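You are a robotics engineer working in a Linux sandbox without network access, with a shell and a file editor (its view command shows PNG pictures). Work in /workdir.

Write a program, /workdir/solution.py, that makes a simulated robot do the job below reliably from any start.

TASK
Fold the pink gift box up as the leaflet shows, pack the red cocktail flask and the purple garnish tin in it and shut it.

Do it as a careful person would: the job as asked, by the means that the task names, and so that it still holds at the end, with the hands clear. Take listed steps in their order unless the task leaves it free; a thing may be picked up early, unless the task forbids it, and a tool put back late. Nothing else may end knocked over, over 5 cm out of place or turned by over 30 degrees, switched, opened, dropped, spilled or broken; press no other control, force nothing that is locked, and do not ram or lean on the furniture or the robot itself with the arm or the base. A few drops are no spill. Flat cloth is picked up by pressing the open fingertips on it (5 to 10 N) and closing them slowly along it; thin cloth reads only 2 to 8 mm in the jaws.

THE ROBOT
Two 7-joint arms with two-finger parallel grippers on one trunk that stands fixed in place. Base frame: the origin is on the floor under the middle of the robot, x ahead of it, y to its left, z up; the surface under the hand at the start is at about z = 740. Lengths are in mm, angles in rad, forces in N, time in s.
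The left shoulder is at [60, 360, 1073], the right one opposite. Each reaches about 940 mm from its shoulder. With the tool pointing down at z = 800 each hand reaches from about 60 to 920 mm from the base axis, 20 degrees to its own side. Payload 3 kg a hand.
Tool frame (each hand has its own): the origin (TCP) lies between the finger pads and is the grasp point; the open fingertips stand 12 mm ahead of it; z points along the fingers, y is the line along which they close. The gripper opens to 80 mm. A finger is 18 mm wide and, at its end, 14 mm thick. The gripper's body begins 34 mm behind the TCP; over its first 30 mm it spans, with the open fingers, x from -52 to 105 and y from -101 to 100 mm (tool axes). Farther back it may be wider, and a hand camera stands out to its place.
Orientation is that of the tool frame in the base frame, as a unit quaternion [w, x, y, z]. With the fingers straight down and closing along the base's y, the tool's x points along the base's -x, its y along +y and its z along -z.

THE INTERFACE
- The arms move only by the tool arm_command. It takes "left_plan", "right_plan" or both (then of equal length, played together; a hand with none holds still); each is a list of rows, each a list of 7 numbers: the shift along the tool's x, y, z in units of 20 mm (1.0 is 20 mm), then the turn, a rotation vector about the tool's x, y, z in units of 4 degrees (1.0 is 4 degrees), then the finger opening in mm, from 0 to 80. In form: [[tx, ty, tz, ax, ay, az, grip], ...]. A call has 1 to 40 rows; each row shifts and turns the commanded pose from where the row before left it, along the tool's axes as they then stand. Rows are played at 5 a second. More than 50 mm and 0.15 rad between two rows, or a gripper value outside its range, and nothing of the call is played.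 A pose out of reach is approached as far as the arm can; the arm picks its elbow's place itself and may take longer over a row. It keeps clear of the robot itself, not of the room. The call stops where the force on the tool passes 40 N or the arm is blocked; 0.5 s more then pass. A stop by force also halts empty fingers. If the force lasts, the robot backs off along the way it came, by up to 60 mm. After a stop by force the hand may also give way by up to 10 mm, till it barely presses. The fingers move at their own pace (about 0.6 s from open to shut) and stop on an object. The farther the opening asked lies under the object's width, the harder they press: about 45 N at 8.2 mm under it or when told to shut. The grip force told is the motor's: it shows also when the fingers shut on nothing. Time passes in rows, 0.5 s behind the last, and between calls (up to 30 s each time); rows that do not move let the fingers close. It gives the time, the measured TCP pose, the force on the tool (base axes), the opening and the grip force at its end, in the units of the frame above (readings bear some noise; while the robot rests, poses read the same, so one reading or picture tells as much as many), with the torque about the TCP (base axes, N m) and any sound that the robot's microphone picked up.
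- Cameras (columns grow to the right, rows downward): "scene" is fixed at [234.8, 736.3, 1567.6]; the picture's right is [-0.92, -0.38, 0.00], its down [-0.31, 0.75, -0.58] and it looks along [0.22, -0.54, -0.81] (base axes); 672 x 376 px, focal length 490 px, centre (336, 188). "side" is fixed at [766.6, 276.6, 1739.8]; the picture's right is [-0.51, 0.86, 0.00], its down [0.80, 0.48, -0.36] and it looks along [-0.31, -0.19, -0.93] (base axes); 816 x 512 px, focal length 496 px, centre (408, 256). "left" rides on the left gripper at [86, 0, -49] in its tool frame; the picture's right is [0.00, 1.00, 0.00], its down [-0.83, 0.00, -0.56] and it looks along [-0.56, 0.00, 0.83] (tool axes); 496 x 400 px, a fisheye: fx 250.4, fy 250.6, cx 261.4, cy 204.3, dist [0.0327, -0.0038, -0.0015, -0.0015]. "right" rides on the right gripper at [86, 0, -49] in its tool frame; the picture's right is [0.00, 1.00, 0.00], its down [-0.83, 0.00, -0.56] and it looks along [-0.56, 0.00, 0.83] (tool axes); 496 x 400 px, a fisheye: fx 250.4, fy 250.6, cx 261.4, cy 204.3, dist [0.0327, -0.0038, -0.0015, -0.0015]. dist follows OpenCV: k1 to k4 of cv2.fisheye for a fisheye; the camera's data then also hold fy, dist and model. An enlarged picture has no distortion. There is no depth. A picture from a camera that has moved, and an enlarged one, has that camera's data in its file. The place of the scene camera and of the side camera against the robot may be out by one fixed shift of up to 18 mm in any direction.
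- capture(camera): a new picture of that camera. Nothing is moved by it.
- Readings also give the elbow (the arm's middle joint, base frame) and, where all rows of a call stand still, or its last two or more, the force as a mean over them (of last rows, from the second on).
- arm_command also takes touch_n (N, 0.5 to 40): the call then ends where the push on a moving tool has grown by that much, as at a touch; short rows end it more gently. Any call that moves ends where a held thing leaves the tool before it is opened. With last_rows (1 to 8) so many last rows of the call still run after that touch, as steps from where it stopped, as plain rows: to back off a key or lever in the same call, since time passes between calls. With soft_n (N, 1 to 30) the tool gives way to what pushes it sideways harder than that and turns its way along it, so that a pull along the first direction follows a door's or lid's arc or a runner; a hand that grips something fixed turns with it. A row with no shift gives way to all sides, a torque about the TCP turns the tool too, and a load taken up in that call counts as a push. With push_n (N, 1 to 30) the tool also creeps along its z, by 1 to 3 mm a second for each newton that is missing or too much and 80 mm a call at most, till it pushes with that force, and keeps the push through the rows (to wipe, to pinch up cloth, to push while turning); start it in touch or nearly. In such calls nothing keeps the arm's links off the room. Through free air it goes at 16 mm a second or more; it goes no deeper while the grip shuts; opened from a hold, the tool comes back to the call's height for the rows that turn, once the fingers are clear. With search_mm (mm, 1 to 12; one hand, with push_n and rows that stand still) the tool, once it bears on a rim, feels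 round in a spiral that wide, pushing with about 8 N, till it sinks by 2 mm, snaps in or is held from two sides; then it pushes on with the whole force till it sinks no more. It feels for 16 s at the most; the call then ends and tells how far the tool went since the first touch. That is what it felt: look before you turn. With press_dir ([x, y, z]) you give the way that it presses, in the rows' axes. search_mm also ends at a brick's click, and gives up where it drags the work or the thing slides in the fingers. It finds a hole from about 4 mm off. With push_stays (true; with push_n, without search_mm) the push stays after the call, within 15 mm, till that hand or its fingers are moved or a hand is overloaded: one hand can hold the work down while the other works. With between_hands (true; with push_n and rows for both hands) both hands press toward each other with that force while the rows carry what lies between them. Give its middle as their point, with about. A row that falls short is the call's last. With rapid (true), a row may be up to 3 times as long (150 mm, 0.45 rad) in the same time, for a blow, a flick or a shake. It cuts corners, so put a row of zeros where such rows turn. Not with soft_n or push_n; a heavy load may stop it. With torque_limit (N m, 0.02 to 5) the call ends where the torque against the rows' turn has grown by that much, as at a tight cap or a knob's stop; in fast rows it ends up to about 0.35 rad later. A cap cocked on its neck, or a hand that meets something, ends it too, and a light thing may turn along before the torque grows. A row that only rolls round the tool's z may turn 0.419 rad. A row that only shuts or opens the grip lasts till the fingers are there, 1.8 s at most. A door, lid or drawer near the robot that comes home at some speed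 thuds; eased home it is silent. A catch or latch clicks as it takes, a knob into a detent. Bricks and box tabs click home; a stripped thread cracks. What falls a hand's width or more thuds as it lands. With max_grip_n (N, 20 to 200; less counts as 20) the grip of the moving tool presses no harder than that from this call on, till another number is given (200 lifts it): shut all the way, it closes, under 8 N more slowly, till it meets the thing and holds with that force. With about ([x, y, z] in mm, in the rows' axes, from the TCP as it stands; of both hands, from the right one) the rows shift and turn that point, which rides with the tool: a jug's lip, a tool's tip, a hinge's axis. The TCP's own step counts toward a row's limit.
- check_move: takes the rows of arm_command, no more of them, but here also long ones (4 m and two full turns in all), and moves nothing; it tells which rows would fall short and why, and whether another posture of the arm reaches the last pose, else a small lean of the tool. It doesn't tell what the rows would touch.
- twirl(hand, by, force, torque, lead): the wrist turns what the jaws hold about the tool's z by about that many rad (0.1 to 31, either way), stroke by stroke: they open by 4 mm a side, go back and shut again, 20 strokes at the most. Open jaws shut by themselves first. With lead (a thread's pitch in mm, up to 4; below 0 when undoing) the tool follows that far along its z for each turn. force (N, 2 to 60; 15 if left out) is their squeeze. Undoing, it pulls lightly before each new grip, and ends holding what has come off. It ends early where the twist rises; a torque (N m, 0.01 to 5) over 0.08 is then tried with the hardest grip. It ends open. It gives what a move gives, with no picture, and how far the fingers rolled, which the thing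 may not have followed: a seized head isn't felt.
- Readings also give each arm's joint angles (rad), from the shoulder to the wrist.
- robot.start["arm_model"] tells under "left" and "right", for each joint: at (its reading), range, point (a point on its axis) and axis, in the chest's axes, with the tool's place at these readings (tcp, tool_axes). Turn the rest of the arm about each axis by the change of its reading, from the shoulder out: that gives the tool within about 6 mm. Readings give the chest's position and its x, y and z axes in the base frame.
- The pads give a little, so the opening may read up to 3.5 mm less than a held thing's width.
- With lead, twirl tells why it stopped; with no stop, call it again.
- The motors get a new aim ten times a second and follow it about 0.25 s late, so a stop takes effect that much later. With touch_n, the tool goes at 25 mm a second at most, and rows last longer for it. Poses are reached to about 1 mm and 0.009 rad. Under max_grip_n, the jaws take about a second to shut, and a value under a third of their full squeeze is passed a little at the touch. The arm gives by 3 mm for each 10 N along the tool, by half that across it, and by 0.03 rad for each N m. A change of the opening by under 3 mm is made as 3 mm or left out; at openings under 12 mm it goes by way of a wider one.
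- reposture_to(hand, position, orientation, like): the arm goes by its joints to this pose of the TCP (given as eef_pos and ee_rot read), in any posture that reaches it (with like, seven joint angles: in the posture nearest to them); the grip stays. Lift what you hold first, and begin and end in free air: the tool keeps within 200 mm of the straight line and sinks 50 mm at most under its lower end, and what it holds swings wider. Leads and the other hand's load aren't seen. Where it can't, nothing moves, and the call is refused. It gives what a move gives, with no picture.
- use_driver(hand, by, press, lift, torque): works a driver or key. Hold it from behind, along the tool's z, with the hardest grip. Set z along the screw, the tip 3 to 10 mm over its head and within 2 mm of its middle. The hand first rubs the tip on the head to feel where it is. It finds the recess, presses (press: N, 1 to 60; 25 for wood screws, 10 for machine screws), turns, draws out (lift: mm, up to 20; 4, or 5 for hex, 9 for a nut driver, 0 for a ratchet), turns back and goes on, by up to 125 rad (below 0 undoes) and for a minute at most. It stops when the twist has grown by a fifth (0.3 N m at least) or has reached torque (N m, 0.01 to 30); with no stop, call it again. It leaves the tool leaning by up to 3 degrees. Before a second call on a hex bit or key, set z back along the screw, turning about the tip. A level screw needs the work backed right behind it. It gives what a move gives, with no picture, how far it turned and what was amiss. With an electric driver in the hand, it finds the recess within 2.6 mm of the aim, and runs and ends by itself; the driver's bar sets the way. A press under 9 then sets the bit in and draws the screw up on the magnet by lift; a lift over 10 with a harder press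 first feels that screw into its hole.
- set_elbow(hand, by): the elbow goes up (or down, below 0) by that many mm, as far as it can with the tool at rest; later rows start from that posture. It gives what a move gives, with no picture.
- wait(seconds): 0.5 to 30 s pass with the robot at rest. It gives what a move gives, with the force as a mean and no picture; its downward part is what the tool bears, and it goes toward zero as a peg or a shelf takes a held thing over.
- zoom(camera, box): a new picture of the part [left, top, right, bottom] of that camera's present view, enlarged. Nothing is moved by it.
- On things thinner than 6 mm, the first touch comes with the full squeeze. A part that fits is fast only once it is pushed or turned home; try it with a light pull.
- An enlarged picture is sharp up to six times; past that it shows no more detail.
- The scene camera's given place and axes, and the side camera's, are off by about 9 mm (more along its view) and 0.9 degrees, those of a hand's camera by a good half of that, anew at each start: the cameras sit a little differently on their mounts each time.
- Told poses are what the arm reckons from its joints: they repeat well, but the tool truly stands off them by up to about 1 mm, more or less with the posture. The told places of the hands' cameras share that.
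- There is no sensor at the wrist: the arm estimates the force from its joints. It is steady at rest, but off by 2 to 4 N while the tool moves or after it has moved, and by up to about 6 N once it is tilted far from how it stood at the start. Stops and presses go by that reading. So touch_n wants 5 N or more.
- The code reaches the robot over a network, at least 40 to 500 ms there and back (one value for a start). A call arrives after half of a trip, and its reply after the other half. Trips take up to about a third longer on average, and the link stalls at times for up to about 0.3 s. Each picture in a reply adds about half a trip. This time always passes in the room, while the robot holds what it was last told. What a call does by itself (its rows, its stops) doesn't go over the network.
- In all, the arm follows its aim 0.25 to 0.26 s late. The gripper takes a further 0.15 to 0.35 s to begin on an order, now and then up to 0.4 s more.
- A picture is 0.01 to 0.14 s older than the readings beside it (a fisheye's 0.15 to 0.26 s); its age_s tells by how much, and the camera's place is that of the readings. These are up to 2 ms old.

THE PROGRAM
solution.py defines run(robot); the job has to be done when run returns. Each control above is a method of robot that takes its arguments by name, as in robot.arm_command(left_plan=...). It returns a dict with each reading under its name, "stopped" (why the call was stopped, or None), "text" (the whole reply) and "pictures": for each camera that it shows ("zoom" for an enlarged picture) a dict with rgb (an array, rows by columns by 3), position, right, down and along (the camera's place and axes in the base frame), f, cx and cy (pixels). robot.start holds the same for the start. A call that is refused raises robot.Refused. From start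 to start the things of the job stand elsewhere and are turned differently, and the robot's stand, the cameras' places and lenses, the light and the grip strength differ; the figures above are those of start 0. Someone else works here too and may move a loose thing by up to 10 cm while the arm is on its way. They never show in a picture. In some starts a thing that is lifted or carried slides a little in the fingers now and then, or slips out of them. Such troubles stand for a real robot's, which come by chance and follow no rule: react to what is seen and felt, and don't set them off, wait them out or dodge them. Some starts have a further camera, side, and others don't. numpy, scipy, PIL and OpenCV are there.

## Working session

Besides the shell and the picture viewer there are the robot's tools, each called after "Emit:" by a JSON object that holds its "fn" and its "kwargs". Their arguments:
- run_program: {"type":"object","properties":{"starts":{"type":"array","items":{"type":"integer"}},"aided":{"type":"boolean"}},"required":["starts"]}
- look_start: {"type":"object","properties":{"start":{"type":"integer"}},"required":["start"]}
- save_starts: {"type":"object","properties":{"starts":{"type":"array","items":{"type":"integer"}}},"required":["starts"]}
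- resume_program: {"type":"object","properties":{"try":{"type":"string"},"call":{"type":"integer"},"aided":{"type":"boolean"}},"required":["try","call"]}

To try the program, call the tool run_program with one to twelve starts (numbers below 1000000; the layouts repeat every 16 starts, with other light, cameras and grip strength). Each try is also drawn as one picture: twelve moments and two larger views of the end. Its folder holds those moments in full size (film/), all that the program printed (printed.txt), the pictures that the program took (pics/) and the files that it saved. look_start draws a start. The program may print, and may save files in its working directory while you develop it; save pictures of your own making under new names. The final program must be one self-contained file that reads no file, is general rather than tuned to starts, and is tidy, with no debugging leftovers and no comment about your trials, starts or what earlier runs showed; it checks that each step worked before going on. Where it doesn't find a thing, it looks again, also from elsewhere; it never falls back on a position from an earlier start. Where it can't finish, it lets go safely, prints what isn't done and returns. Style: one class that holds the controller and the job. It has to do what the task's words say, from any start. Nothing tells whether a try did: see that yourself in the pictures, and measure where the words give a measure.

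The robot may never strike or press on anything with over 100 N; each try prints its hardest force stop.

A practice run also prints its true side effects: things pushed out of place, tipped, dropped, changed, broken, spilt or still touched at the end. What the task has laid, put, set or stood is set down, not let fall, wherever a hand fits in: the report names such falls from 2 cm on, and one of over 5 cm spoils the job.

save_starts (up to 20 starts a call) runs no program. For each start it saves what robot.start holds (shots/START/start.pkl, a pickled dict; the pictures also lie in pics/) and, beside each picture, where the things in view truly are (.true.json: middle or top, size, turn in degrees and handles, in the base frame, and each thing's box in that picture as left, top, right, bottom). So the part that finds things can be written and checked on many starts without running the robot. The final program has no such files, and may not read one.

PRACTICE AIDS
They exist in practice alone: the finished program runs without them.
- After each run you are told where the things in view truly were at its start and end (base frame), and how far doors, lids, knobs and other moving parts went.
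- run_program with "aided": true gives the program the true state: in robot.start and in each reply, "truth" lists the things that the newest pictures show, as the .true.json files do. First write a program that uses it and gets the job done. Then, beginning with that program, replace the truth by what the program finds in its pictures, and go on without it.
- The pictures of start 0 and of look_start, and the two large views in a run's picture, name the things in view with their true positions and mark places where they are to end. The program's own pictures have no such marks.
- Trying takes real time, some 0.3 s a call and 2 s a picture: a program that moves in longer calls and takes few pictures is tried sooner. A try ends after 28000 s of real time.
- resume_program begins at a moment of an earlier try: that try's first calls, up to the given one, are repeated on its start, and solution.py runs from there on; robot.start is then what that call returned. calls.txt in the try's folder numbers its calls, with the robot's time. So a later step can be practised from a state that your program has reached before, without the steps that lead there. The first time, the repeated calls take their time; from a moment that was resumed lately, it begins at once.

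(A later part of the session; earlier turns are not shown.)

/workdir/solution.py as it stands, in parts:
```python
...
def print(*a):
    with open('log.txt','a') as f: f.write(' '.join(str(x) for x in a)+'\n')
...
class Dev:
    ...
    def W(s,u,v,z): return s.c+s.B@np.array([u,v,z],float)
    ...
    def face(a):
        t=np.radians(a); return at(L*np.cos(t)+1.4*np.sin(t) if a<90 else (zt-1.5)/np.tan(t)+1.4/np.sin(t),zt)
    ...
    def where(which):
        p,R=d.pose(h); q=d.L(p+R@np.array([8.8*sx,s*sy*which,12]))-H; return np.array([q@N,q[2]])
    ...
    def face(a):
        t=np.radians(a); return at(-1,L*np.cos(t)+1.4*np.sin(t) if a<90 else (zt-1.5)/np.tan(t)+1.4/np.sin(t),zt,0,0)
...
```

View /workdir/dev/a.png

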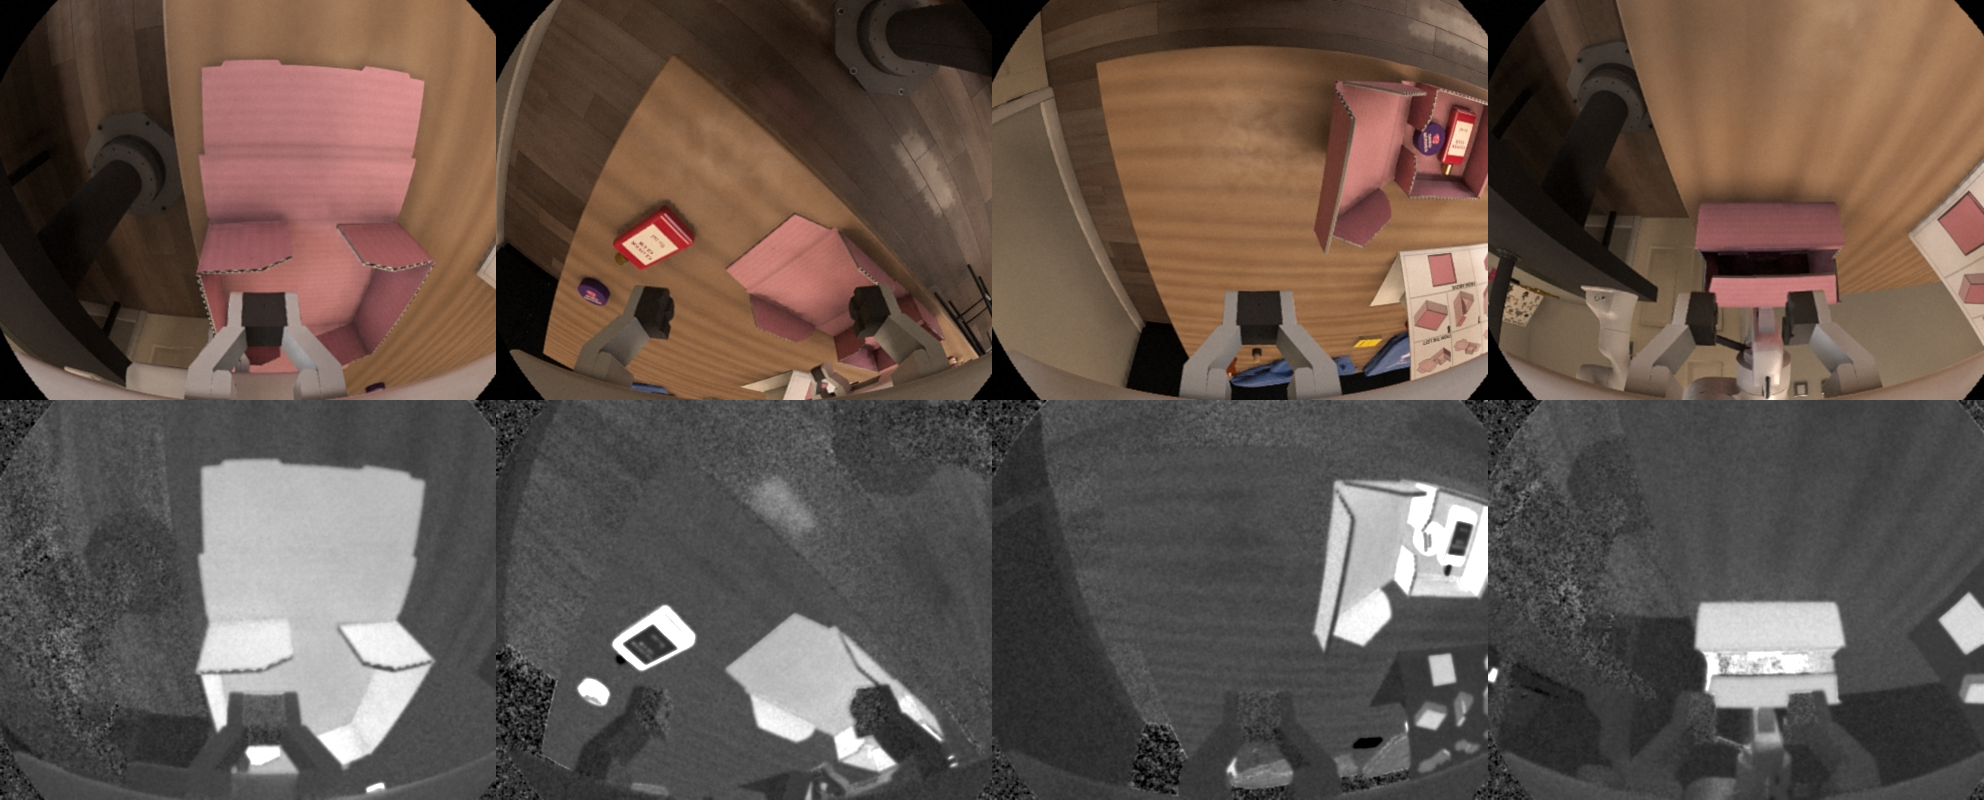

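```bash
mkdir -p /workdir/src; cd /workdir
cat > src/a_head.py <<'E'
"""Fold the pink gift box, pack the flask and the tin, and shut the lid.

Box axes: u runs from the lid end to the front, v across it, z up; the origin
is the middle of the base, on the table. Lengths are in mm, angles in degrees.
"""
import cv2
import numpy as np
from scipy.spatial.transform import Rotation

TABLE = 740.0
UP = np.array([0.0, 0.0, 1.0])
DOWN = np.diag([-1.0, 1.0, -1.0])   # fingers down, camera toward the robot
HANDS = ('left', 'right')
SHOULDER = {'left': np.array([60.0, 360.0]), 'right': np.array([60.0, -360.0])}
REACH = 785.0                       # of an upright hand, level from its shoulder

TIP = 12.0                          # fingertips ahead of the TCP
PAD_HALF = 8.8                      # half the width of a fingertip
PAD_THICK = 14.3
CARD_HALF = 1.4                     # half the thickness of the card
CREASE_Z = 1.5                      # creases above the table

WALL = 53.0                         # from the foot crease to the top of a wall
SIDE_V, EAR_U, END_U = 76.5, 78.2, 81.5
LID, WING_V, WING, FLAP = 153.0, 72.3, 44.0, 43.8
FLAP_U = -END_U - WALL - LID
POSE = ('x', 'y', 'yaw')


def rot(axis, degrees):
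    """Rotation matrix about an axis."""
    axis = np.asarray(axis, float)
    return cv2.Rodrigues(axis * (np.radians(degrees) / np.linalg.norm(axis)))[0]


def unit(degrees):
    """Unit vector in a plane."""
    return np.array([np.cos(np.radians(degrees)), np.sin(np.radians(degrees))])


def part(kind, sign):
    """Name of the panel of a pair that lies on the given side of v."""
    return kind + ('+' if sign > 0 else '-')


def blank_panels():
    """The flat blank: name -> (parent, point on the crease, way out, outline).

    The side of an outline that closes it, last corner to first, is its crease.
    """
    def both(half):
        return half + [(u, -v) for u, v in half[::-1]]

    panels = {
        'base': (None, None, None, both([(-81.5, 76.5), (81.5, 76.5)])),
        'front': ('base', (81.5, 0), (1, 0), both([(81.5, 77.8), (134.5, 77.8)])),
        'rim': ('front', (134.5, 0), (1, 0), both([(134.5, 75.0), (141.3, 75.0)])),
        'inner': ('rim', (141.3, 0), (1, 0), both(
            [(141.3, 73.3), (191, 70.3), (191, 59), (194, 57), (194, 26), (191, 24)])),
        'back': ('base', (-81.5, 0), (-1, 0), both([(-81.5, 76.3), (-134.5, 76.3)])),
        'lid': ('back', (-134.5, 0), (-1, 0), both([(-134.5, 72.3), (-287.5, 72.3)])),
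        'flap': ('lid', (-287.5, 0), (-1, 0), both([(-287.5, 67), (-331.3, 55.3)])),
    }
    side = [(-78.2, 76.5), (-78.2, 129.3), (78.2, 129.3), (78.2, 76.5)]
    ear = [(78.2, 79.5), (137.3, 79.5), (137.3, 117.3), (118, 127.5), (78.2, 127.5)]
    wing = [(-140.5, 72.3), (-142.5, 81), (-149, 90), (-160, 99), (-174, 108),
            (-190, 116.3), (-262.5, 116.3), (-279.7, 72.3)]
    for sv in (1, -1):
        panels[part('side', sv)] = ('base', (0, sv * SIDE_V), (0, sv), [(u, sv * v) for u, v in side])
        panels[part('wing', sv)] = ('lid', (0, sv * WING_V), (0, sv), [(u, sv * v) for u, v in wing])
        for su, kind in ((1, 'front ear'), (-1, 'back ear')):
            panels[part(kind, sv)] = (part('side', sv), (su * EAR_U, 0), (su, 0),
                                      [(su * u, sv * v) for u, v in ear])
    return panels


def outline_samples(panels, spacing=7.0):
    """Points along all outlines, with their tangents and outward normals.

    'kind' is 0 at a corner, 1 on a crease, 2 on a cut edge and 3 in a tab slot.
    """
    rows = []
    for index, (parent, _, _, outline) in enumerate(panels.values()):
        corners = np.array(outline, float)
        winding = np.sign(cv2.contourArea(corners.astype(np.float32), True))
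        for k, start in enumerate(corners):
            step = corners[(k + 1) % len(corners)] - start
            length = np.linalg.norm(step)
            along = step / length
            out = winding * np.array([along[1], -along[0]])
            joined = any(p[0] == list(panels)[index] and out @ p[2] > 0.99 for p in panels.values())
            kind = 1 if joined or parent is None or k == len(corners) - 1 else 2
            count = int(round(length / spacing))
            rows.append([*start, *along, *out, index, 0])
            rows += [[*(start + step * (j + 0.5) / count), *along, *out, index, kind] for j in range(count)]
    rows += [[74.5, sv * v, 0, 1, 1, 0, 0, 3] for sv in (1, -1) for v in np.arange(28, 57, spacing)]
    rows = np.array(rows)

    def spatial(first):
        return np.column_stack([rows[:, first:first + 2], np.zeros(len(rows))])
    return {'at': spatial(0), 'along': spatial(2), 'out': spatial(4),
            'panel': rows[:, 6].astype(int), 'kind': rows[:, 7].astype(int)}


PANELS = blank_panels()
SAMPLES = outline_samples(PANELS)
RINGS = [np.flatnonzero((SAMPLES['panel'] == i) & (SAMPLES['kind'] < 3)) for i in range(len(PANELS))]


def read(image, pixels):
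    """Values of an image at sub-pixel places; zero outside of it."""
    grid = (np.asarray(pixels, np.float32) - 0.5).reshape(-1, pixels.shape[-2], 2)
    values = cv2.remap(image, grid[..., 0], grid[..., 1], cv2.INTER_LINEAR)
    return values.reshape(pixels.shape[:-1] + image.shape[2:])


E
cat > src/b_see.py <<'E'
    # ------------------------------------------------------------ pictures

    def make_view(self, hand, picture):
        """A hand camera's picture, with maps of how pink and how wooden it is."""
        rgb = cv2.GaussianBlur(picture['rgb'].astype(np.float32), (0, 0), 0.8)
        red, green, blue = cv2.split(rgb)
        light = (red + green + blue) / 3 + 10
        usable = light > 28
        usable[int(0.87 * len(usable)):] = False     # the gripper's body
        magenta = (red + blue - 2 * green) / light
        warmth = (red - blue) / light
        if hand not in self.cast:
            warm = usable & (warmth > np.percentile(warmth[usable], 60))
            wood = warm & (magenta < np.percentile(magenta[warm], 20) + 0.1)
            self.cast[hand] = np.median(magenta[wood]), np.median(warmth[wood])
        magenta -= self.cast[hand][0]
        warmth -= self.cast[hand][1]
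        pink = np.clip((magenta - 0.1) / 0.16, 0, 1) * usable
        wood = np.clip((warmth + 0.26) / 0.1, 0, 1) * (1 - pink) * usable
        level = np.clip(magenta, 0, 0.6) * usable
        groove = cv2.morphologyEx(level, cv2.MORPH_BLACKHAT, np.ones((9, 9), np.uint8))
        return {**picture, 'hand': hand, 'rgb': rgb, 'usable': usable, 'magenta': magenta,
                'axes': np.column_stack([picture['right'], picture['down'], picture['along']]),
                'pink': pink.astype(np.float32), 'wood': wood.astype(np.float32),
                'ink': (magenta * light).astype(np.float32),
                'vote': (1.2 * pink - 0.8 * wood - 0.2 * usable).astype(np.float32),
                'groove': cv2.GaussianBlur(np.clip(groove / 0.25 - 0.2, 0, 1).astype(np.float32), (0, 0), 1.0)}

    def camera(self, view, state=None):
        """Place and axes of a view's camera, corrected for how it sits on its mount."""
        mount = np.array([(state or self.state)[view['hand'], k] for k in range(6)])
        return view['position'] + view['axes'] @ mount[:3], view['axes'] @ cv2.Rodrigues(np.radians(mount[3:]))[0]

    def project(self, view, points, state=None):
        """Pixels of points in a fisheye view."""
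        place, axes = self.camera(view, state)
        x, y, z = np.moveaxis((points - place) @ axes, -1, 0)
        radius = np.hypot(x, y) + 1e-9
        angle = np.arctan2(radius, z)
        bend = np.polyval([*view['dist'][::-1], 1], np.minimum(angle, 1.4) ** 2)
        scale = angle * bend / radius
        return np.stack([view['cx'] + view['f'] * x * scale, view['cy'] + view['fy'] * y * scale], -1)

    def plan_view(self, view, key, height=0.0, cell=CELL):
        """One of a view's maps, laid out on a level plane: rows are x, columns y."""
        x, y = np.meshgrid(np.arange(*AREA[0], cell), np.arange(*AREA[1], cell), indexing='ij')
        return read(view[key], self.project(view, np.stack([x, y, np.full_like(x, TABLE + height)], -1)))

    # ------------------------------------------------------------ box model

    @staticmethod
    def panel_frames(state):
        """Turns and shifts that take each panel from the flat blank to its place."""
        frames = {'base': (rot(UP, state['yaw']), np.array([state['x'], state['y'], TABLE + CREASE_Z]))}
        for name, (parent, crease, out, _) in PANELS.items():
            if parent:
                turn, shift = frames[parent]
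                fold, crease = rot((out[1], -out[0], 0), state[name]), np.array([*crease, 0.0])
                frames[name] = turn @ fold, shift + turn @ (crease - fold @ crease)
        return np.array([f[0] for f in frames.values()]), np.array([f[1] for f in frames.values()])

    def outline(self, state, lift=0.0):
        """The outline samples in the room, raised off the middle of the card by lift."""
        turns, shifts = (a[SAMPLES['panel']] for a in self.panel_frames(state))
        return np.einsum('nij,nj->ni', turns, SAMPLES['at'] + np.outer(lift, UP)) + shifts

    def render(self, view, state):
        """What a view should show: the box's silhouette and the pixels of its outlines."""
        turns, shifts = self.panel_frames(state)
        eye = self.camera(view, state)[0]
        facing = np.sign(np.einsum('ni,ni->n', eye - shifts, turns[:, :, 2]))
        lift = CARD_HALF * facing[SAMPLES['panel']]
        pixels = self.project(view, self.outline(state, lift), state)
        mask = np.zeros(view['pink'].shape, np.uint8)
        for ring in RINGS:
            cv2.fillPoly(mask, [np.rint((pixels[ring] - 0.5) * 8).astype(np.int32)], 1, shift=3)
        return mask.astype(np.float32), pixels, lift

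    def visible_edges(self, view, state):
        """Which outline samples no panel hides, and which of these show a cut face."""
        turns, shifts = self.panel_frames(state)
        eye, points = self.camera(view, state)[0], self.outline(state)
        seen = SAMPLES['kind'] > 0
        for index, (turn, shift) in enumerate(zip(turns, shifts)):
            start, end = (points - shift) @ turn, (eye - shift) @ turn
            crosses = (start[:, 2] * end[2] < 0) & (np.abs(start[:, 2]) > 2)
            hit = start + (end - start) * (start[:, 2:] / (start[:, 2:] - end[2] + 1e-9))
            seen &= ~(crosses & (read(self.panel_map, hit[:, :2] + MAP_ORIGIN) == index + 1))
        sight = eye - points
        out = np.einsum('nij,nj->ni', turns[SAMPLES['panel']], SAMPLES['out'])
        width = 2 * CARD_HALF * view['f'] * np.einsum('ni,ni->n', out, sight) / np.einsum('ni,ni->n', sight, sight)
        cut = (SAMPLES['kind'] == 2) & (width > 1.3) & (points[:, 2] > TABLE + 8)
        return seen, seen & (cut | (SAMPLES['kind'] == 3))

    def agreement(self, views, state, grooves=False):
        """How well a state of the box explains the pink in the views."""
        score = 0.0
        for view in views:
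            score += float(np.vdot(self.render(view, state)[0], view['vote']))
            if grooves:
                pixels = self.project(view, self.outline(state), state)
                score += 40 * read(view['groove'], pixels)[self.visible_edges(view, state)[1]].sum()
        return score

    def match_edges(self, view, state, span):
        """Pair the model's edges with those that a view shows within span pixels.

        Gives the samples paired, their lifts, the pixels found, the directions
        searched, and how many samples the view plainly contradicts.
        """
        mask, pixels, lift = self.render(view, state)
        seen, cut = self.visible_edges(view, state)
        points = self.outline(state)
        along = np.einsum('nij,nj->ni', self.panel_frames(state)[0][SAMPLES['panel']], SAMPLES['along'])
        middles = self.project(view, points, state)
        tangent = self.project(view, points + along, state) - middles
        size = np.linalg.norm(tangent, axis=1, keepdims=True)
        tangent /= size + 1e-9
        normal = tangent[:, ::-1] * [1, -1]
        normal *= np.where(read(mask, pixels + 2 * normal) > read(mask, pixels - 2 * normal), -1, 1)[:, None]

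        def covered(offset):
            return read(mask, pixels + offset * normal) > 0.5
        rim = seen & covered(-3) & ~covered(1.5) & ~covered(3.5) & ~covered(6) & (SAMPLES['kind'] < 3)
        groove = cut & covered(-6) & covered(6)
        inside = cv2.erode(view['usable'].astype(np.float32), np.ones((3, 3)), borderValue=0)
        index = np.flatnonzero((rim | groove) & (size[:, 0] > 0.25) & (read(inside, pixels) > 0.5))
        if not len(index):
            return index, lift * 0, np.zeros((0, 2)), np.zeros((0, 2)), 0
        lift = np.where(rim | (SAMPLES['kind'] == 3), lift, 0.0)
        start = np.where(rim[:, None], pixels, self.project(view, self.outline(state, lift), state))[index]
        rim, normal, tangent = rim[index], normal[index], tangent[index]

        offsets = np.arange(-span - 5, span + 5.1, 0.5)
        lines = start[:, None] + offsets[:, None] * normal[:, None]
        ink, pink, wood, dark = (np.mean([read(view[key], lines + k * tangent[:, None]) for k in (-2, 0, 2)], 0)
                                 for key in ('ink', 'pink', 'wood', 'groove'))
        kernel = np.arange(-10, 11) * np.exp(-0.5 * (np.arange(-10, 11) / 2.5) ** 2)
        fall = cv2.filter2D(ink, -1, -kernel[None] / np.abs(kernel).sum())[:, 10:-10]
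        step = np.clip(pink[:, 4:-16] - pink[:, 16:-4], 0, 1)
        response = np.where(rim[:, None], fall * (step > 0.5) / 8, dark[:, 10:-10] * 3)
        offsets = offsets[10:-10]
        best = np.argmax(response * (1 - 0.5 * (offsets / span) ** 2), axis=1)
        rows = np.arange(len(best))
        near = np.abs(np.arange(len(offsets)) - best[:, None]) <= 4
        weight = np.clip(response - 0.6 * response[rows, best][:, None], 0, None) * near + 1e-9
        found = start + normal * ((weight @ offsets) / weight.sum(1))[:, None]
        good = (response[rows, best] > 0.6) & (best > 0) & (best < len(offsets) - 1)
        middle = pink.shape[1] // 2
        wrong = rim & ~good & ((wood[:, middle - 9] > 0.6) | (pink[:, middle + 9] > 0.6))
        return index[good], lift, found[good], normal[good], int(wrong.sum())

    def refine(self, views, state, spread, spans=(9, 5, 3, 3)):
        """Fit the named values to the edges in the views; spread is how far each may be off.

        Gives the state, the uncertainty of each value, the number of edge points
        that agree with it and their share of all that say anything.
        """
        names, prior, state = list(spread), dict(state), dict(state)
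        sigma = np.array([spread[n] for n in names], float)
        for span in spans:
            pairs = [self.match_edges(view, state, span) for view in views]

            def misfit(trial):
                return np.concatenate([
                    np.einsum('ni,ni->n', self.project(view, self.outline(trial, lift)[index], trial) - found, normal)
                    for view, (index, lift, found, normal, _) in zip(views, pairs)])
            error = misfit(state)
            slope = np.column_stack([(misfit({**state, n: state[n] + 0.05}) - error) / 0.05 for n in names])
            gone = np.array([state[n] - prior[n] for n in names])
            change = np.zeros(len(names))
            for scale in (span, span / 2, span / 4, span / 4):
                weight = 1 / (1 + ((error + slope @ change) / scale) ** 2) ** 2 / EDGE_NOISE ** 2
                stiffness = slope.T @ (slope * weight[:, None]) + np.diag(sigma ** -2)
                change = -np.linalg.solve(stiffness, slope.T @ (weight * error) + gone / sigma ** 2)
            for name, delta in zip(names, change):
                state[name] += delta
        error = np.abs(error + slope @ change)
        agree = int((error < 2).sum())
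        share = agree / max(1, len(error) + sum(pair[4] for pair in pairs))
        return state, dict(zip(names, np.sqrt(np.diag(np.linalg.inv(stiffness))))), agree, share

    def slide(self, views, state, steps=(12, 6, 3)):
        """Shift and turn the model for as long as it covers the pink better."""
        best = self.agreement(views, state)
        for step in steps:
            for _ in range(12):
                trials = [{**state, name: state[name] + sign * step / (4 if name == 'yaw' else 1)}
                          for name in POSE for sign in (1, -1)]
                scores = [self.agreement(views, trial) for trial in trials]
                if max(scores) <= best:
                    break
                best, state = max(scores), trials[int(np.argmax(scores))]
        return state

    def scan(self, views, state, name, low, high):
        """The fold angle within the bounds that suits the views best."""
        angles = np.arange(low, high + 1, 3.0)
        scores = [self.agreement(views, {**state, name: a}, True) - 0.5 * abs(a - state[name]) for a in angles]
        return {**state, name: float(angles[int(np.argmax(scores))])}

    def search_table(self, views, state):
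        """Look for the box, folded as it is, all over the table."""
        votes = np.mean([self.plan_view(view, 'vote', 3) for view in views], 0).astype(np.float32)
        half = int(350 / CELL)
        votes = cv2.copyMakeBorder(votes, half, half, half, half, cv2.BORDER_CONSTANT, value=0)
        found = []
        for yaw in range(0, 360, 5):
            points = self.outline({**state, 'x': 0, 'y': 0, 'yaw': yaw})[:, 1::-1] / CELL + half
            stamp = np.zeros((2 * half + 1,) * 2, np.float32)
            for ring in RINGS:
                cv2.fillPoly(stamp, [np.rint(points[ring]).astype(np.int32)], 1)
            _, score, _, (column, row) = cv2.minMaxLoc(cv2.matchTemplate(votes, stamp, cv2.TM_CCORR))
            found.append((score, yaw, AREA[0][0] + row * CELL, AREA[1][0] + column * CELL))
        first = max(found)
        opposite = max(f for f in found if abs((f[1] - first[1]) % 360 - 180) < 30)
        trials = [self.slide(views, {**state, 'x': x, 'y': y, 'yaw': yaw}) for _, yaw, x, y in (first, opposite)]
        return max(trials, key=lambda trial: self.agreement(views, trial))

E
python3 - <<'E'
s=open('/workdir/src/a_head.py').read()
s=s.replace("POSE = ('x', 'y', 'yaw')\n","""POSE = ('x', 'y', 'yaw')

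AREA = ((200.0, 1100.0), (-700.0, 850.0))   # where things are looked for
CELL = 5.0
MAP_ORIGIN = np.array([340.0, 140.0])       # the base's middle in the map of panels
EDGE_NOISE = 2.0                            # pixels
""")
open('/workdir/src/a_head.py','w').write(s)
E
cat > dev/vt.py <<'E'
# offline vision harness
import sys,json,glob,pickle,time,numpy as np,cv2
np.set_printoptions(precision=1,suppress=True,linewidth=200)
src=open('/workdir/src/a_head.py').read()+'class V:\n'+open('/workdir/src/b_see.py').read()
import os
if os.path.exists('/workdir/src/b2_things.py'): src+=open('/workdir/src/b2_things.py').read()
exec(src)
def load(f):
    p={k:(np.array(v) if isinstance(v,list) else v) for k,v in json.load(open(f[:-4]+'.json')).items()}
    p['rgb']=cv2.imread(f)[:,:,::-1]; return p
def new():
    v=V(); v.cast={}; v.state={n:0. for n in [*POSE,*PANELS]}; v.state.update({(h,k):0. for h in HANDS for k in range(6)})
    v.panel_map=np.zeros((280,540),np.float32)
    for i,p in enumerate(PANELS.values()): cv2.fillPoly(v.panel_map,[np.rint(np.array(p[3])+MAP_ORIGIN-.5).astype(np.int32)],i+1)
    return v
def view(v,f): return v.make_view('left' if 'left' in f.split('/')[-1] else 'right',load(f))
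def draw(v,w,st,span=3,s=2):
    im=cv2.resize(np.ascontiguousarray(w['rgb'][:,:,::-1]).astype(np.uint8),None,fx=s,fy=s,interpolation=cv2.INTER_CUBIC)
    mask,px,lift=v.render(w,st); seen,cut=v.visible_edges(w,st)
    for p,a in zip(px,seen):
        if a and np.abs(p).max()<2000: cv2.circle(im,tuple(np.rint(p*s-.5).astype(int)),1,(255,255,0),-1)
    i,l,f,n,wr=v.match_edges(w,st,span)
    for p in f: cv2.circle(im,tuple(np.rint(p*s-.5).astype(int)),1,(0,255,0),-1)
    return im
MOUNT={(h,k):(6. if k<3 else .6) for h in HANDS for k in range(6)}
E
cat > dev/t1.py <<'E'
exec(open('/workdir/dev/vt.py').read())
for s in (16,17,19,23,24,29,30,31):
    d=f'/workdir/runs/041_start{s}'; T,c,yaw=pickle.load(open(d+'/truth.pkl','rb')); v=new(); t0=time.time()
    fs=sorted(glob.glob(d+'/pics/*left.png')+glob.glob(d+'/pics/*right.png')); W=[view(v,f) for f in fs]
    st=v.search_table(W[:2],v.state); t1=time.time(); e0=np.array([st['x']-c[0],st['y']-c[1],(st['yaw']-yaw+180)%360-180])
    st,sig,n,sh=v.refine(W[2:],st,{'x':20,'y':20,'yaw':5,**MOUNT},(20,14,9,5,3,3)); v.state=st
    print(s,'coarse',e0,'fine',np.array([st['x']-c[0],st['y']-c[1],(st['yaw']-yaw+180)%360-180]),n,round(sh,2),'L',np.array([st['left',k] for k in range(6)]),'R',np.array([st['right',k] for k in range(6)]),f'{t1-t0:.1f} {time.time()-t1:.1f}',np.round(list(v.cast.values()),2).tolist())
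    o=''
    for w in W:
        q,sig,n,sh=v.refine([w],st,{'x':5,'y':5,'yaw':2}); o+=f" {np.array([q['x']-st['x'],q['y']-st['y']])}{sh:.2f}"
    print('    ',o)
    if s==24: cv2.imwrite('/workdir/dev/a.png',np.hstack([draw(v,W[i],st) for i in (2,5)]))
E
python3 dev/t1.py
```

```text
16 coarse [-3.2 -1.  -0.1] fine [ 0.8 -0.8 -0. ] 1273 0.98 L [0.5 1.1 3.3 0.2 0.2 0.1] R [-2.3 -0.4 14.3 -0.1  0.2  0.1] 0.3 0.5 [[0.05999999865889549, 0.5400000214576721], [-0.029999999329447746, 0.4000000059604645]]
      [0.  0.1]1.00 [ 0.4 -2. ]1.00 [-0.   0.6]1.00 [ 0.1 -0.8]1.00 [0.2 0.2]1.00 [-0.3 -0.5]0.94 [0.2 0.5]1.00 [-0.3 -0.4]0.95 [-0.5  0.9]0.99 [-0.1 -0.6]1.00
17 coarse [-3.4  1.  -0.1] fine [-1.1 -1.8 -0. ] 1288 0.99 L [ -0.1   4.5 -10.3  -0.4  -0.   -0.4] R [ 0.5 -1.5 13.6  0.2 -0.1 -0.1] 0.5 0.5 [[-0.029999999329447746, 0.49000000953674316], [0.009999999776482582, 0.5099999904632568]]
      [0.  0.1]0.99 [ 0.2 -1. ]0.99 [-0.   0.1]1.00 [ 0.2 -0.4]1.00 [0.1 0.1]1.00 [-0.2 -0.3]0.99 [0.4 0.5]0.99 [-0.4 -0.3]0.98 [-0.3  0.2]0.97 [ 0.4 -0.4]1.00
19 coarse [2.9 7.2 0.3] fine [-0.1  1.1 -0.1] 1202 0.98 L [-2.4 -1.9 -0.7  0.1 -0.5  0.2] R [-1.   3.6  3.6 -0.5 -0.2  0.3] 0.4 0.5 [[0.03999999910593033, 0.47999998927116394], [0.07999999821186066, 0.4099999964237213]]
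      [-0.  -0.2]1.00 [0. 0.]0.00 [-0.   0.3]1.00 [ 0.2 -0.6]1.00 [-0.3  0.5]0.99 [-0.4 -0.4]0.93 [-0.1 -0. ]0.98 [ 0.  -0.3]0.96 [-0.2  0.3]0.97 [ 0.3 -1. ]1.00
23 coarse [ 1.8  6.4 -0.7] fine [ 0.2 -1.2 -0.1] 1281 0.98 L [-1.   0.   2.6  0.5 -0.5 -0.1] R [-6.1 -2.5  5.   0.2 -0.5 -0.2] 0.3 0.5 [[-0.10999999940395355, 0.33000001311302185], [-0.009999999776482582, 0.44999998807907104]]
      [-0.3 -0.2]1.00 [ 0.4 -1.3]1.00 [0.2 0.5]1.00 [-0.1 -0.5]1.00 [0.5 1. ]1.00 [-0.4 -0.5]0.91 [0.2 0.2]0.98 [-0.4 -0.1]0.99 [-0.1  0.6]1.00 [-0.5 -0.4]1.00
24 coarse [ 4.1  8.1 -0.4] fine [ 1.2 -0.6 -0.1] 1290 0.99 L [-8.2 -1.3 -7.5 -0.1 -0.3  0. ] R [ 0.1 -2.5  5.3  0.   0.3 -0.2] 0.3 0.5 [[-0.019999999552965164, 0.47999998927116394], [0.019999999552965164, 0.46000000834465027]]
      [-0.2  0.3]0.99 [ 0.2 -1.6]0.99 [-0.3  0.4]0.97 [ 0.6 -0.8]1.00 [0.4 0.5]1.00 [ 0.  -0.6]0.98 [0.  0.4]0.99 [-0.1 -0.7]0.99 [-1.  1.]1.00 [1.2 0. ]1.00
29 coarse [4.7 2.3 0. ] fine [-0.6 -1.4 -0.2] 1265 0.99 L [-0.6 -2.7  3.5  0.6 -0.2 -0.6] R [-2.7 -0.2 -3.3  0.2 -0.2  0.5] 0.3 0.4 [[0.03999999910593033, 0.49000000953674316], [-0.05000000074505806, 0.3400000035762787]]
      [0.3 0.9]0.99 [ 1.3 -2.2]0.98 [0.2 0.1]1.00 [-0.1 -0.4]0.96 [0.2 0.4]1.00 [-0.4 -0.3]0.99 [ 0.7 -0.1]0.99 [-0.7  0.3]0.98 [0.1 0.5]1.00 [-0.9 -0.7]1.00
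30 coarse [ 3.9 -1.4  0.1] fine [ 1.   0.5 -0.1] 1326 0.99 L [-0.  -2.  -3.   0.   0.   0.5] R [ 5.1 -3.4 -3.  -0.1  0.1  0.5] 0.3 0.5 [[0.029999999329447746, 0.4699999988079071], [0.05000000074505806, 0.36000001430511475]]
      [-0.4 -0.3]0.99 [-0.9 -3.3]0.96 [0.3 0.5]1.00 [-0.2 -0.6]1.00 [0.4 0.7]1.00 [-0.7 -0.8]0.96 [0.3 0.5]1.00 [-0.7 -0.2]0.96 [-0.2  0.7]1.00 [-0.8 -1.1]1.00
31 coarse [-0.3  6.8 -0. ] fine [-1.5  2.2 -0.1] 1298 0.98 L [-0.3 -2.6 -2.3 -0.3 -0.7 -0.2] R [ 0.7  5.6 -2.2 -0.1  0.6 -0.1] 0.4 0.5 [[0.05000000074505806, 0.6200000047683716], [-0.0, 0.4699999988079071]]
      [ 0.4 -1.2]1.00 [ 0.  -1.9]1.00 [0.  0.2]1.00 [ 0.2 -1.3]1.00 [-0.5  0.4]1.00 [ 0.1 -1.9]0.96 [-0.3  0.3]0.99 [ 0.4 -1.2]0.98 [-0.3  0.6]0.99 [ 0.7 -1.3]1.00
```

```bash
cd /workdir; cat > dev/t2.py <<'E'
exec(open('/workdir/dev/vt.py').read())
import collections
R=collections.defaultdict(list); names=list(PANELS)
for s in (16,17,19,23,24,29,30,31):
    d=f'/workdir/runs/041_start{s}'; T,c,yaw=pickle.load(open(d+'/truth.pkl','rb')); v=new()
    fs=sorted(glob.glob(d+'/pics/*left.png')+glob.glob(d+'/pics/*right.png')); W=[view(v,f) for f in fs]
    st={**v.state,'x':c[0],'y':c[1],'yaw':yaw}
    st,sig,n,sh=v.refine(W[2:],st,{'x':.1,'y':.1,'yaw':.02,**MOUNT},(20,14,9,5,3,3)); v.state=st
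    for w in W[2:]:
        i,l,f,nn,_=v.match_edges(w,st,4); P=v.outline(st,l)[i]; O=SAMPLES['out'][i]@rot(UP,yaw).T
        p=v.project(w,P); g=np.einsum('ni,ni->n',v.project(w,P+O)-p,nn); r=np.einsum('ni,ni->n',f-p,nn)/g
        face=np.einsum('ni,ni->n',O,v.camera(w)[0]-P)>0
        for k,x,fc,gg in zip(i,r,face,g):
            if abs(gg)>.7: R[names[SAMPLES['panel'][k]],tuple(np.round(SAMPLES['out'][k][:2],2)),SAMPLES['kind'][k]].append((x,fc))
for k,x in R.items():
    x=np.array(x); a,b=x[x[:,1]>0,0],x[x[:,1]==0,0]
    if len(x)>25: print(k[0],[float(q) for q in k[1]],k[2],len(x),f'{np.median(x[:,0]):.2f} | facing {np.median(a) if len(a) else 9:.2f} away {np.median(b) if len(b) else 9:.2f}')
E
python3 dev/t2.py
```

```text
inner [0.06, 1.0] 2 172 0.30 | facing 0.40 away -0.31
inner [1.0, 0.0] 2 293 0.41 | facing 9.00 away 0.41
inner [0.55, 0.83] 2 46 0.09 | facing 0.07 away 0.17
inner [0.55, -0.83] 2 37 0.53 | facing 0.32 away 0.59
side+ [-0.0, 1.0] 2 614 -0.24 | facing 9.00 away -0.24
wing+ [0.63, 0.77] 2 61 -0.19 | facing 0.70 away -0.32
wing+ [0.54, 0.84] 2 61 0.06 | facing 0.63 away -0.04
wing+ [0.46, 0.89] 2 90 -0.15 | facing 0.32 away -0.24
wing+ [0.0, 1.0] 2 299 0.10 | facing 9.00 away 0.10
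front ear+ [1.0, -0.0] 2 136 -0.14 | facing -0.31 away -0.12
front ear+ [0.47, 0.88] 2 66 -0.35 | facing 9.00 away -0.35
front ear+ [0.0, 1.0] 2 144 -0.36 | facing 9.00 away -0.36
back ear+ [-0.47, 0.88] 2 89 0.30 | facing 0.35 away 0.11
back ear+ [-0.0, 1.0] 2 184 -0.25 | facing 9.00 away -0.25
front ear- [1.0, 0.0] 2 101 -0.04 | facing 0.02 away -0.05
base [1.0, 0.0] 3 297 -0.29 | facing -0.15 away -0.42
lid [0.0, 1.0] 1 58 0.94 | facing 0.98 away 0.26
lid [-1.0, -0.0] 1 63 0.80 | facing 2.08 away 0.74
flap [-0.26, 0.97] 2 158 0.18 | facing 0.22 away 0.11
flap [-1.0, -0.0] 2 412 0.78 | facing 9.00 away 0.78
wing+ [0.97, 0.22] 2 27 -1.33 | facing 0.27 away -1.50
wing+ [0.81, 0.59] 2 48 -1.03 | facing 0.21 away -1.18
wing+ [-0.93, 0.36] 2 203 1.27 | facing 1.53 away 1.09
back ear+ [-1.0, 0.0] 2 114 1.77 | facing 1.90 away 1.16
wing- [-0.93, -0.36] 2 184 1.19 | facing 1.33 away 1.18
back ear- [-1.0, -0.0] 2 86 1.77 | facing 1.93 away 1.53
inner [0.06, -1.0] 2 121 0.88 | facing 0.80 away 0.94
lid [0.0, -1.0] 1 34 0.53 | facing 1.15 away 0.31
side- [0.0, -1.0] 2 320 0.01 | facing -0.04 away 0.10
back ear- [0.0, -1.0] 2 90 0.03 | facing -0.07 away 0.06
flap [-0.26, -0.97] 2 114 0.07 | facing 0.23 away -0.01
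wing- [-0.0, -1.0] 2 161 0.16 | facing 0.18 away 0.13
back ear- [-0.47, -0.88] 2 58 0.47 | facing 0.69 away 0.35
wing- [0.63, -0.77] 2 46 -0.26 | facing 0.20 away -0.28
wing- [0.54, -0.84] 2 42 0.13 | facing 0.27 away 0.09
front ear- [0.47, -0.88] 2 35 0.02 | facing -0.21 away 0.19
front ear- [-0.0, -1.0] 2 84 0.18 | facing -0.03 away 0.39
wing- [0.81, -0.59] 2 35 -1.02 | facing -0.38 away -1.24
wing- [0.46, -0.89] 2 58 -0.11 | facing 0.03 away -0.12
```

```bash
cd /workdir; python3 - <<'E'
s=open('src/a_head.py').read()
s=s.replace("[(141.3, 73.3), (191, 70.3), (191, 59), (194, 57), (194, 26), (191, 24)]","[(141.3, 73.8), (191.4, 70.8), (191.4, 59), (194.4, 57), (194.4, 26), (191.4, 24)]")
s=s.replace("both([(-134.5, 72.3), (-287.5, 72.3)])","both([(-134.5, 73.0), (-288.3, 73.0)])").replace("both([(-287.5, 67), (-331.3, 55.3)])","both([(-288.3, 67), (-332.1, 55.3)])").replace("'flap': ('lid', (-287.5, 0)","'flap': ('lid', (-288.0, 0)")
s=s.replace("""    ear = [(78.2, 79.5), (137.3, 79.5), (137.3, 117.3), (118, 127.5), (78.2, 127.5)]
    wing = [(-140.5, 72.3), (-142.5, 81), (-149, 90), (-160, 99), (-174, 108),
            (-190, 116.3), (-262.5, 116.3), (-279.7, 72.3)]""","""    wing = [(-141.8, 72.3), (-143.8, 81), (-150.2, 90), (-160.3, 99), (-174, 108),
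            (-190, 116.3), (-263.8, 116.3), (-281, 72.3)]""")
s=s.replace("""        for su, kind in ((1, 'front ear'), (-1, 'back ear')):
""","""        for su, kind, end in ((1, 'front ear', 137.3), (-1, 'back ear', 139.0)):
            ear = [(78.2, 79.5), (end, 79.5), (end, 117.3), (end - 19.8, 127.5), (78.2, 127.5)]
""")
open('src/a_head.py','w').write(s)
E
python3 dev/t1.py | grep coarse | cut -c1-70
cat > dev/t3.py <<'E'
exec(open('/workdir/dev/vt.py').read())
ims=[]
for s in range(16):
    v=new(); W=[view(v,f'/workdir/shots/{s}/pics/000_{h}.png') for h in HANDS]
    im=[v.plan_view(w,'rgb') for w in W]; y=np.arange(*AREA[1],CELL); mid=(W[0]['position'][1]+W[1]['position'][1])/2
    im=np.where((y>mid)[None,:,None],im[0],im[1])
    wood=np.maximum(*[v.plan_view(w,'wood')+v.plan_view(w,'pink') for w in W])
    im=np.ascontiguousarray(im[:,:,::-1]).astype(np.uint8); cv2.putText(im,str(s),(2,14),0,.5,(255,255,255),1)
    ims.append(np.vstack([im[:150],cv2.cvtColor((wood[:150]*255).astype(np.uint8),cv2.COLOR_GRAY2BGR)]))
cv2.imwrite('/workdir/dev/a.png',np.vstack([np.hstack(ims[i:i+4]) for i in range(0,16,4)]))
E
python3 dev/t3.py
```

```text
16 coarse [-3.2 -1.  -0.1] fine [ 0.9 -0.2 -0. ] 1296 0.99 L [0.7 1.4 
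17 coarse [-3.4  1.  -0.1] fine [-1.2 -1.3  0. ] 1309 0.99 L [ -0.1   
19 coarse [3.9 5.2 0.6] fine [ 0.2  0.4 -0.1] 1207 0.98 L [-2.1 -1.9 -
23 coarse [1.8 6.4 0. ] fine [ 0.3 -0.6 -0.1] 1293 0.98 L [-0.8  0.1  
24 coarse [ 4.1  8.1 -0.4] fine [ 1.2 -0.  -0.2] 1310 0.99 L [-7.5 -1.
29 coarse [ 4.7  2.3 -0.7] fine [-0.3 -1.  -0.2] 1275 0.99 L [-0.2 -2.
30 coarse [ 3.9 -1.4  0.1] fine [ 1.1  0.8 -0.1] 1339 0.99 L [ 0.2 -1.
31 coarse [-0.3  6.8 -0. ] fine [-1.1  1.3 -0.1] 1318 0.99 L [-0.2 -2.
```

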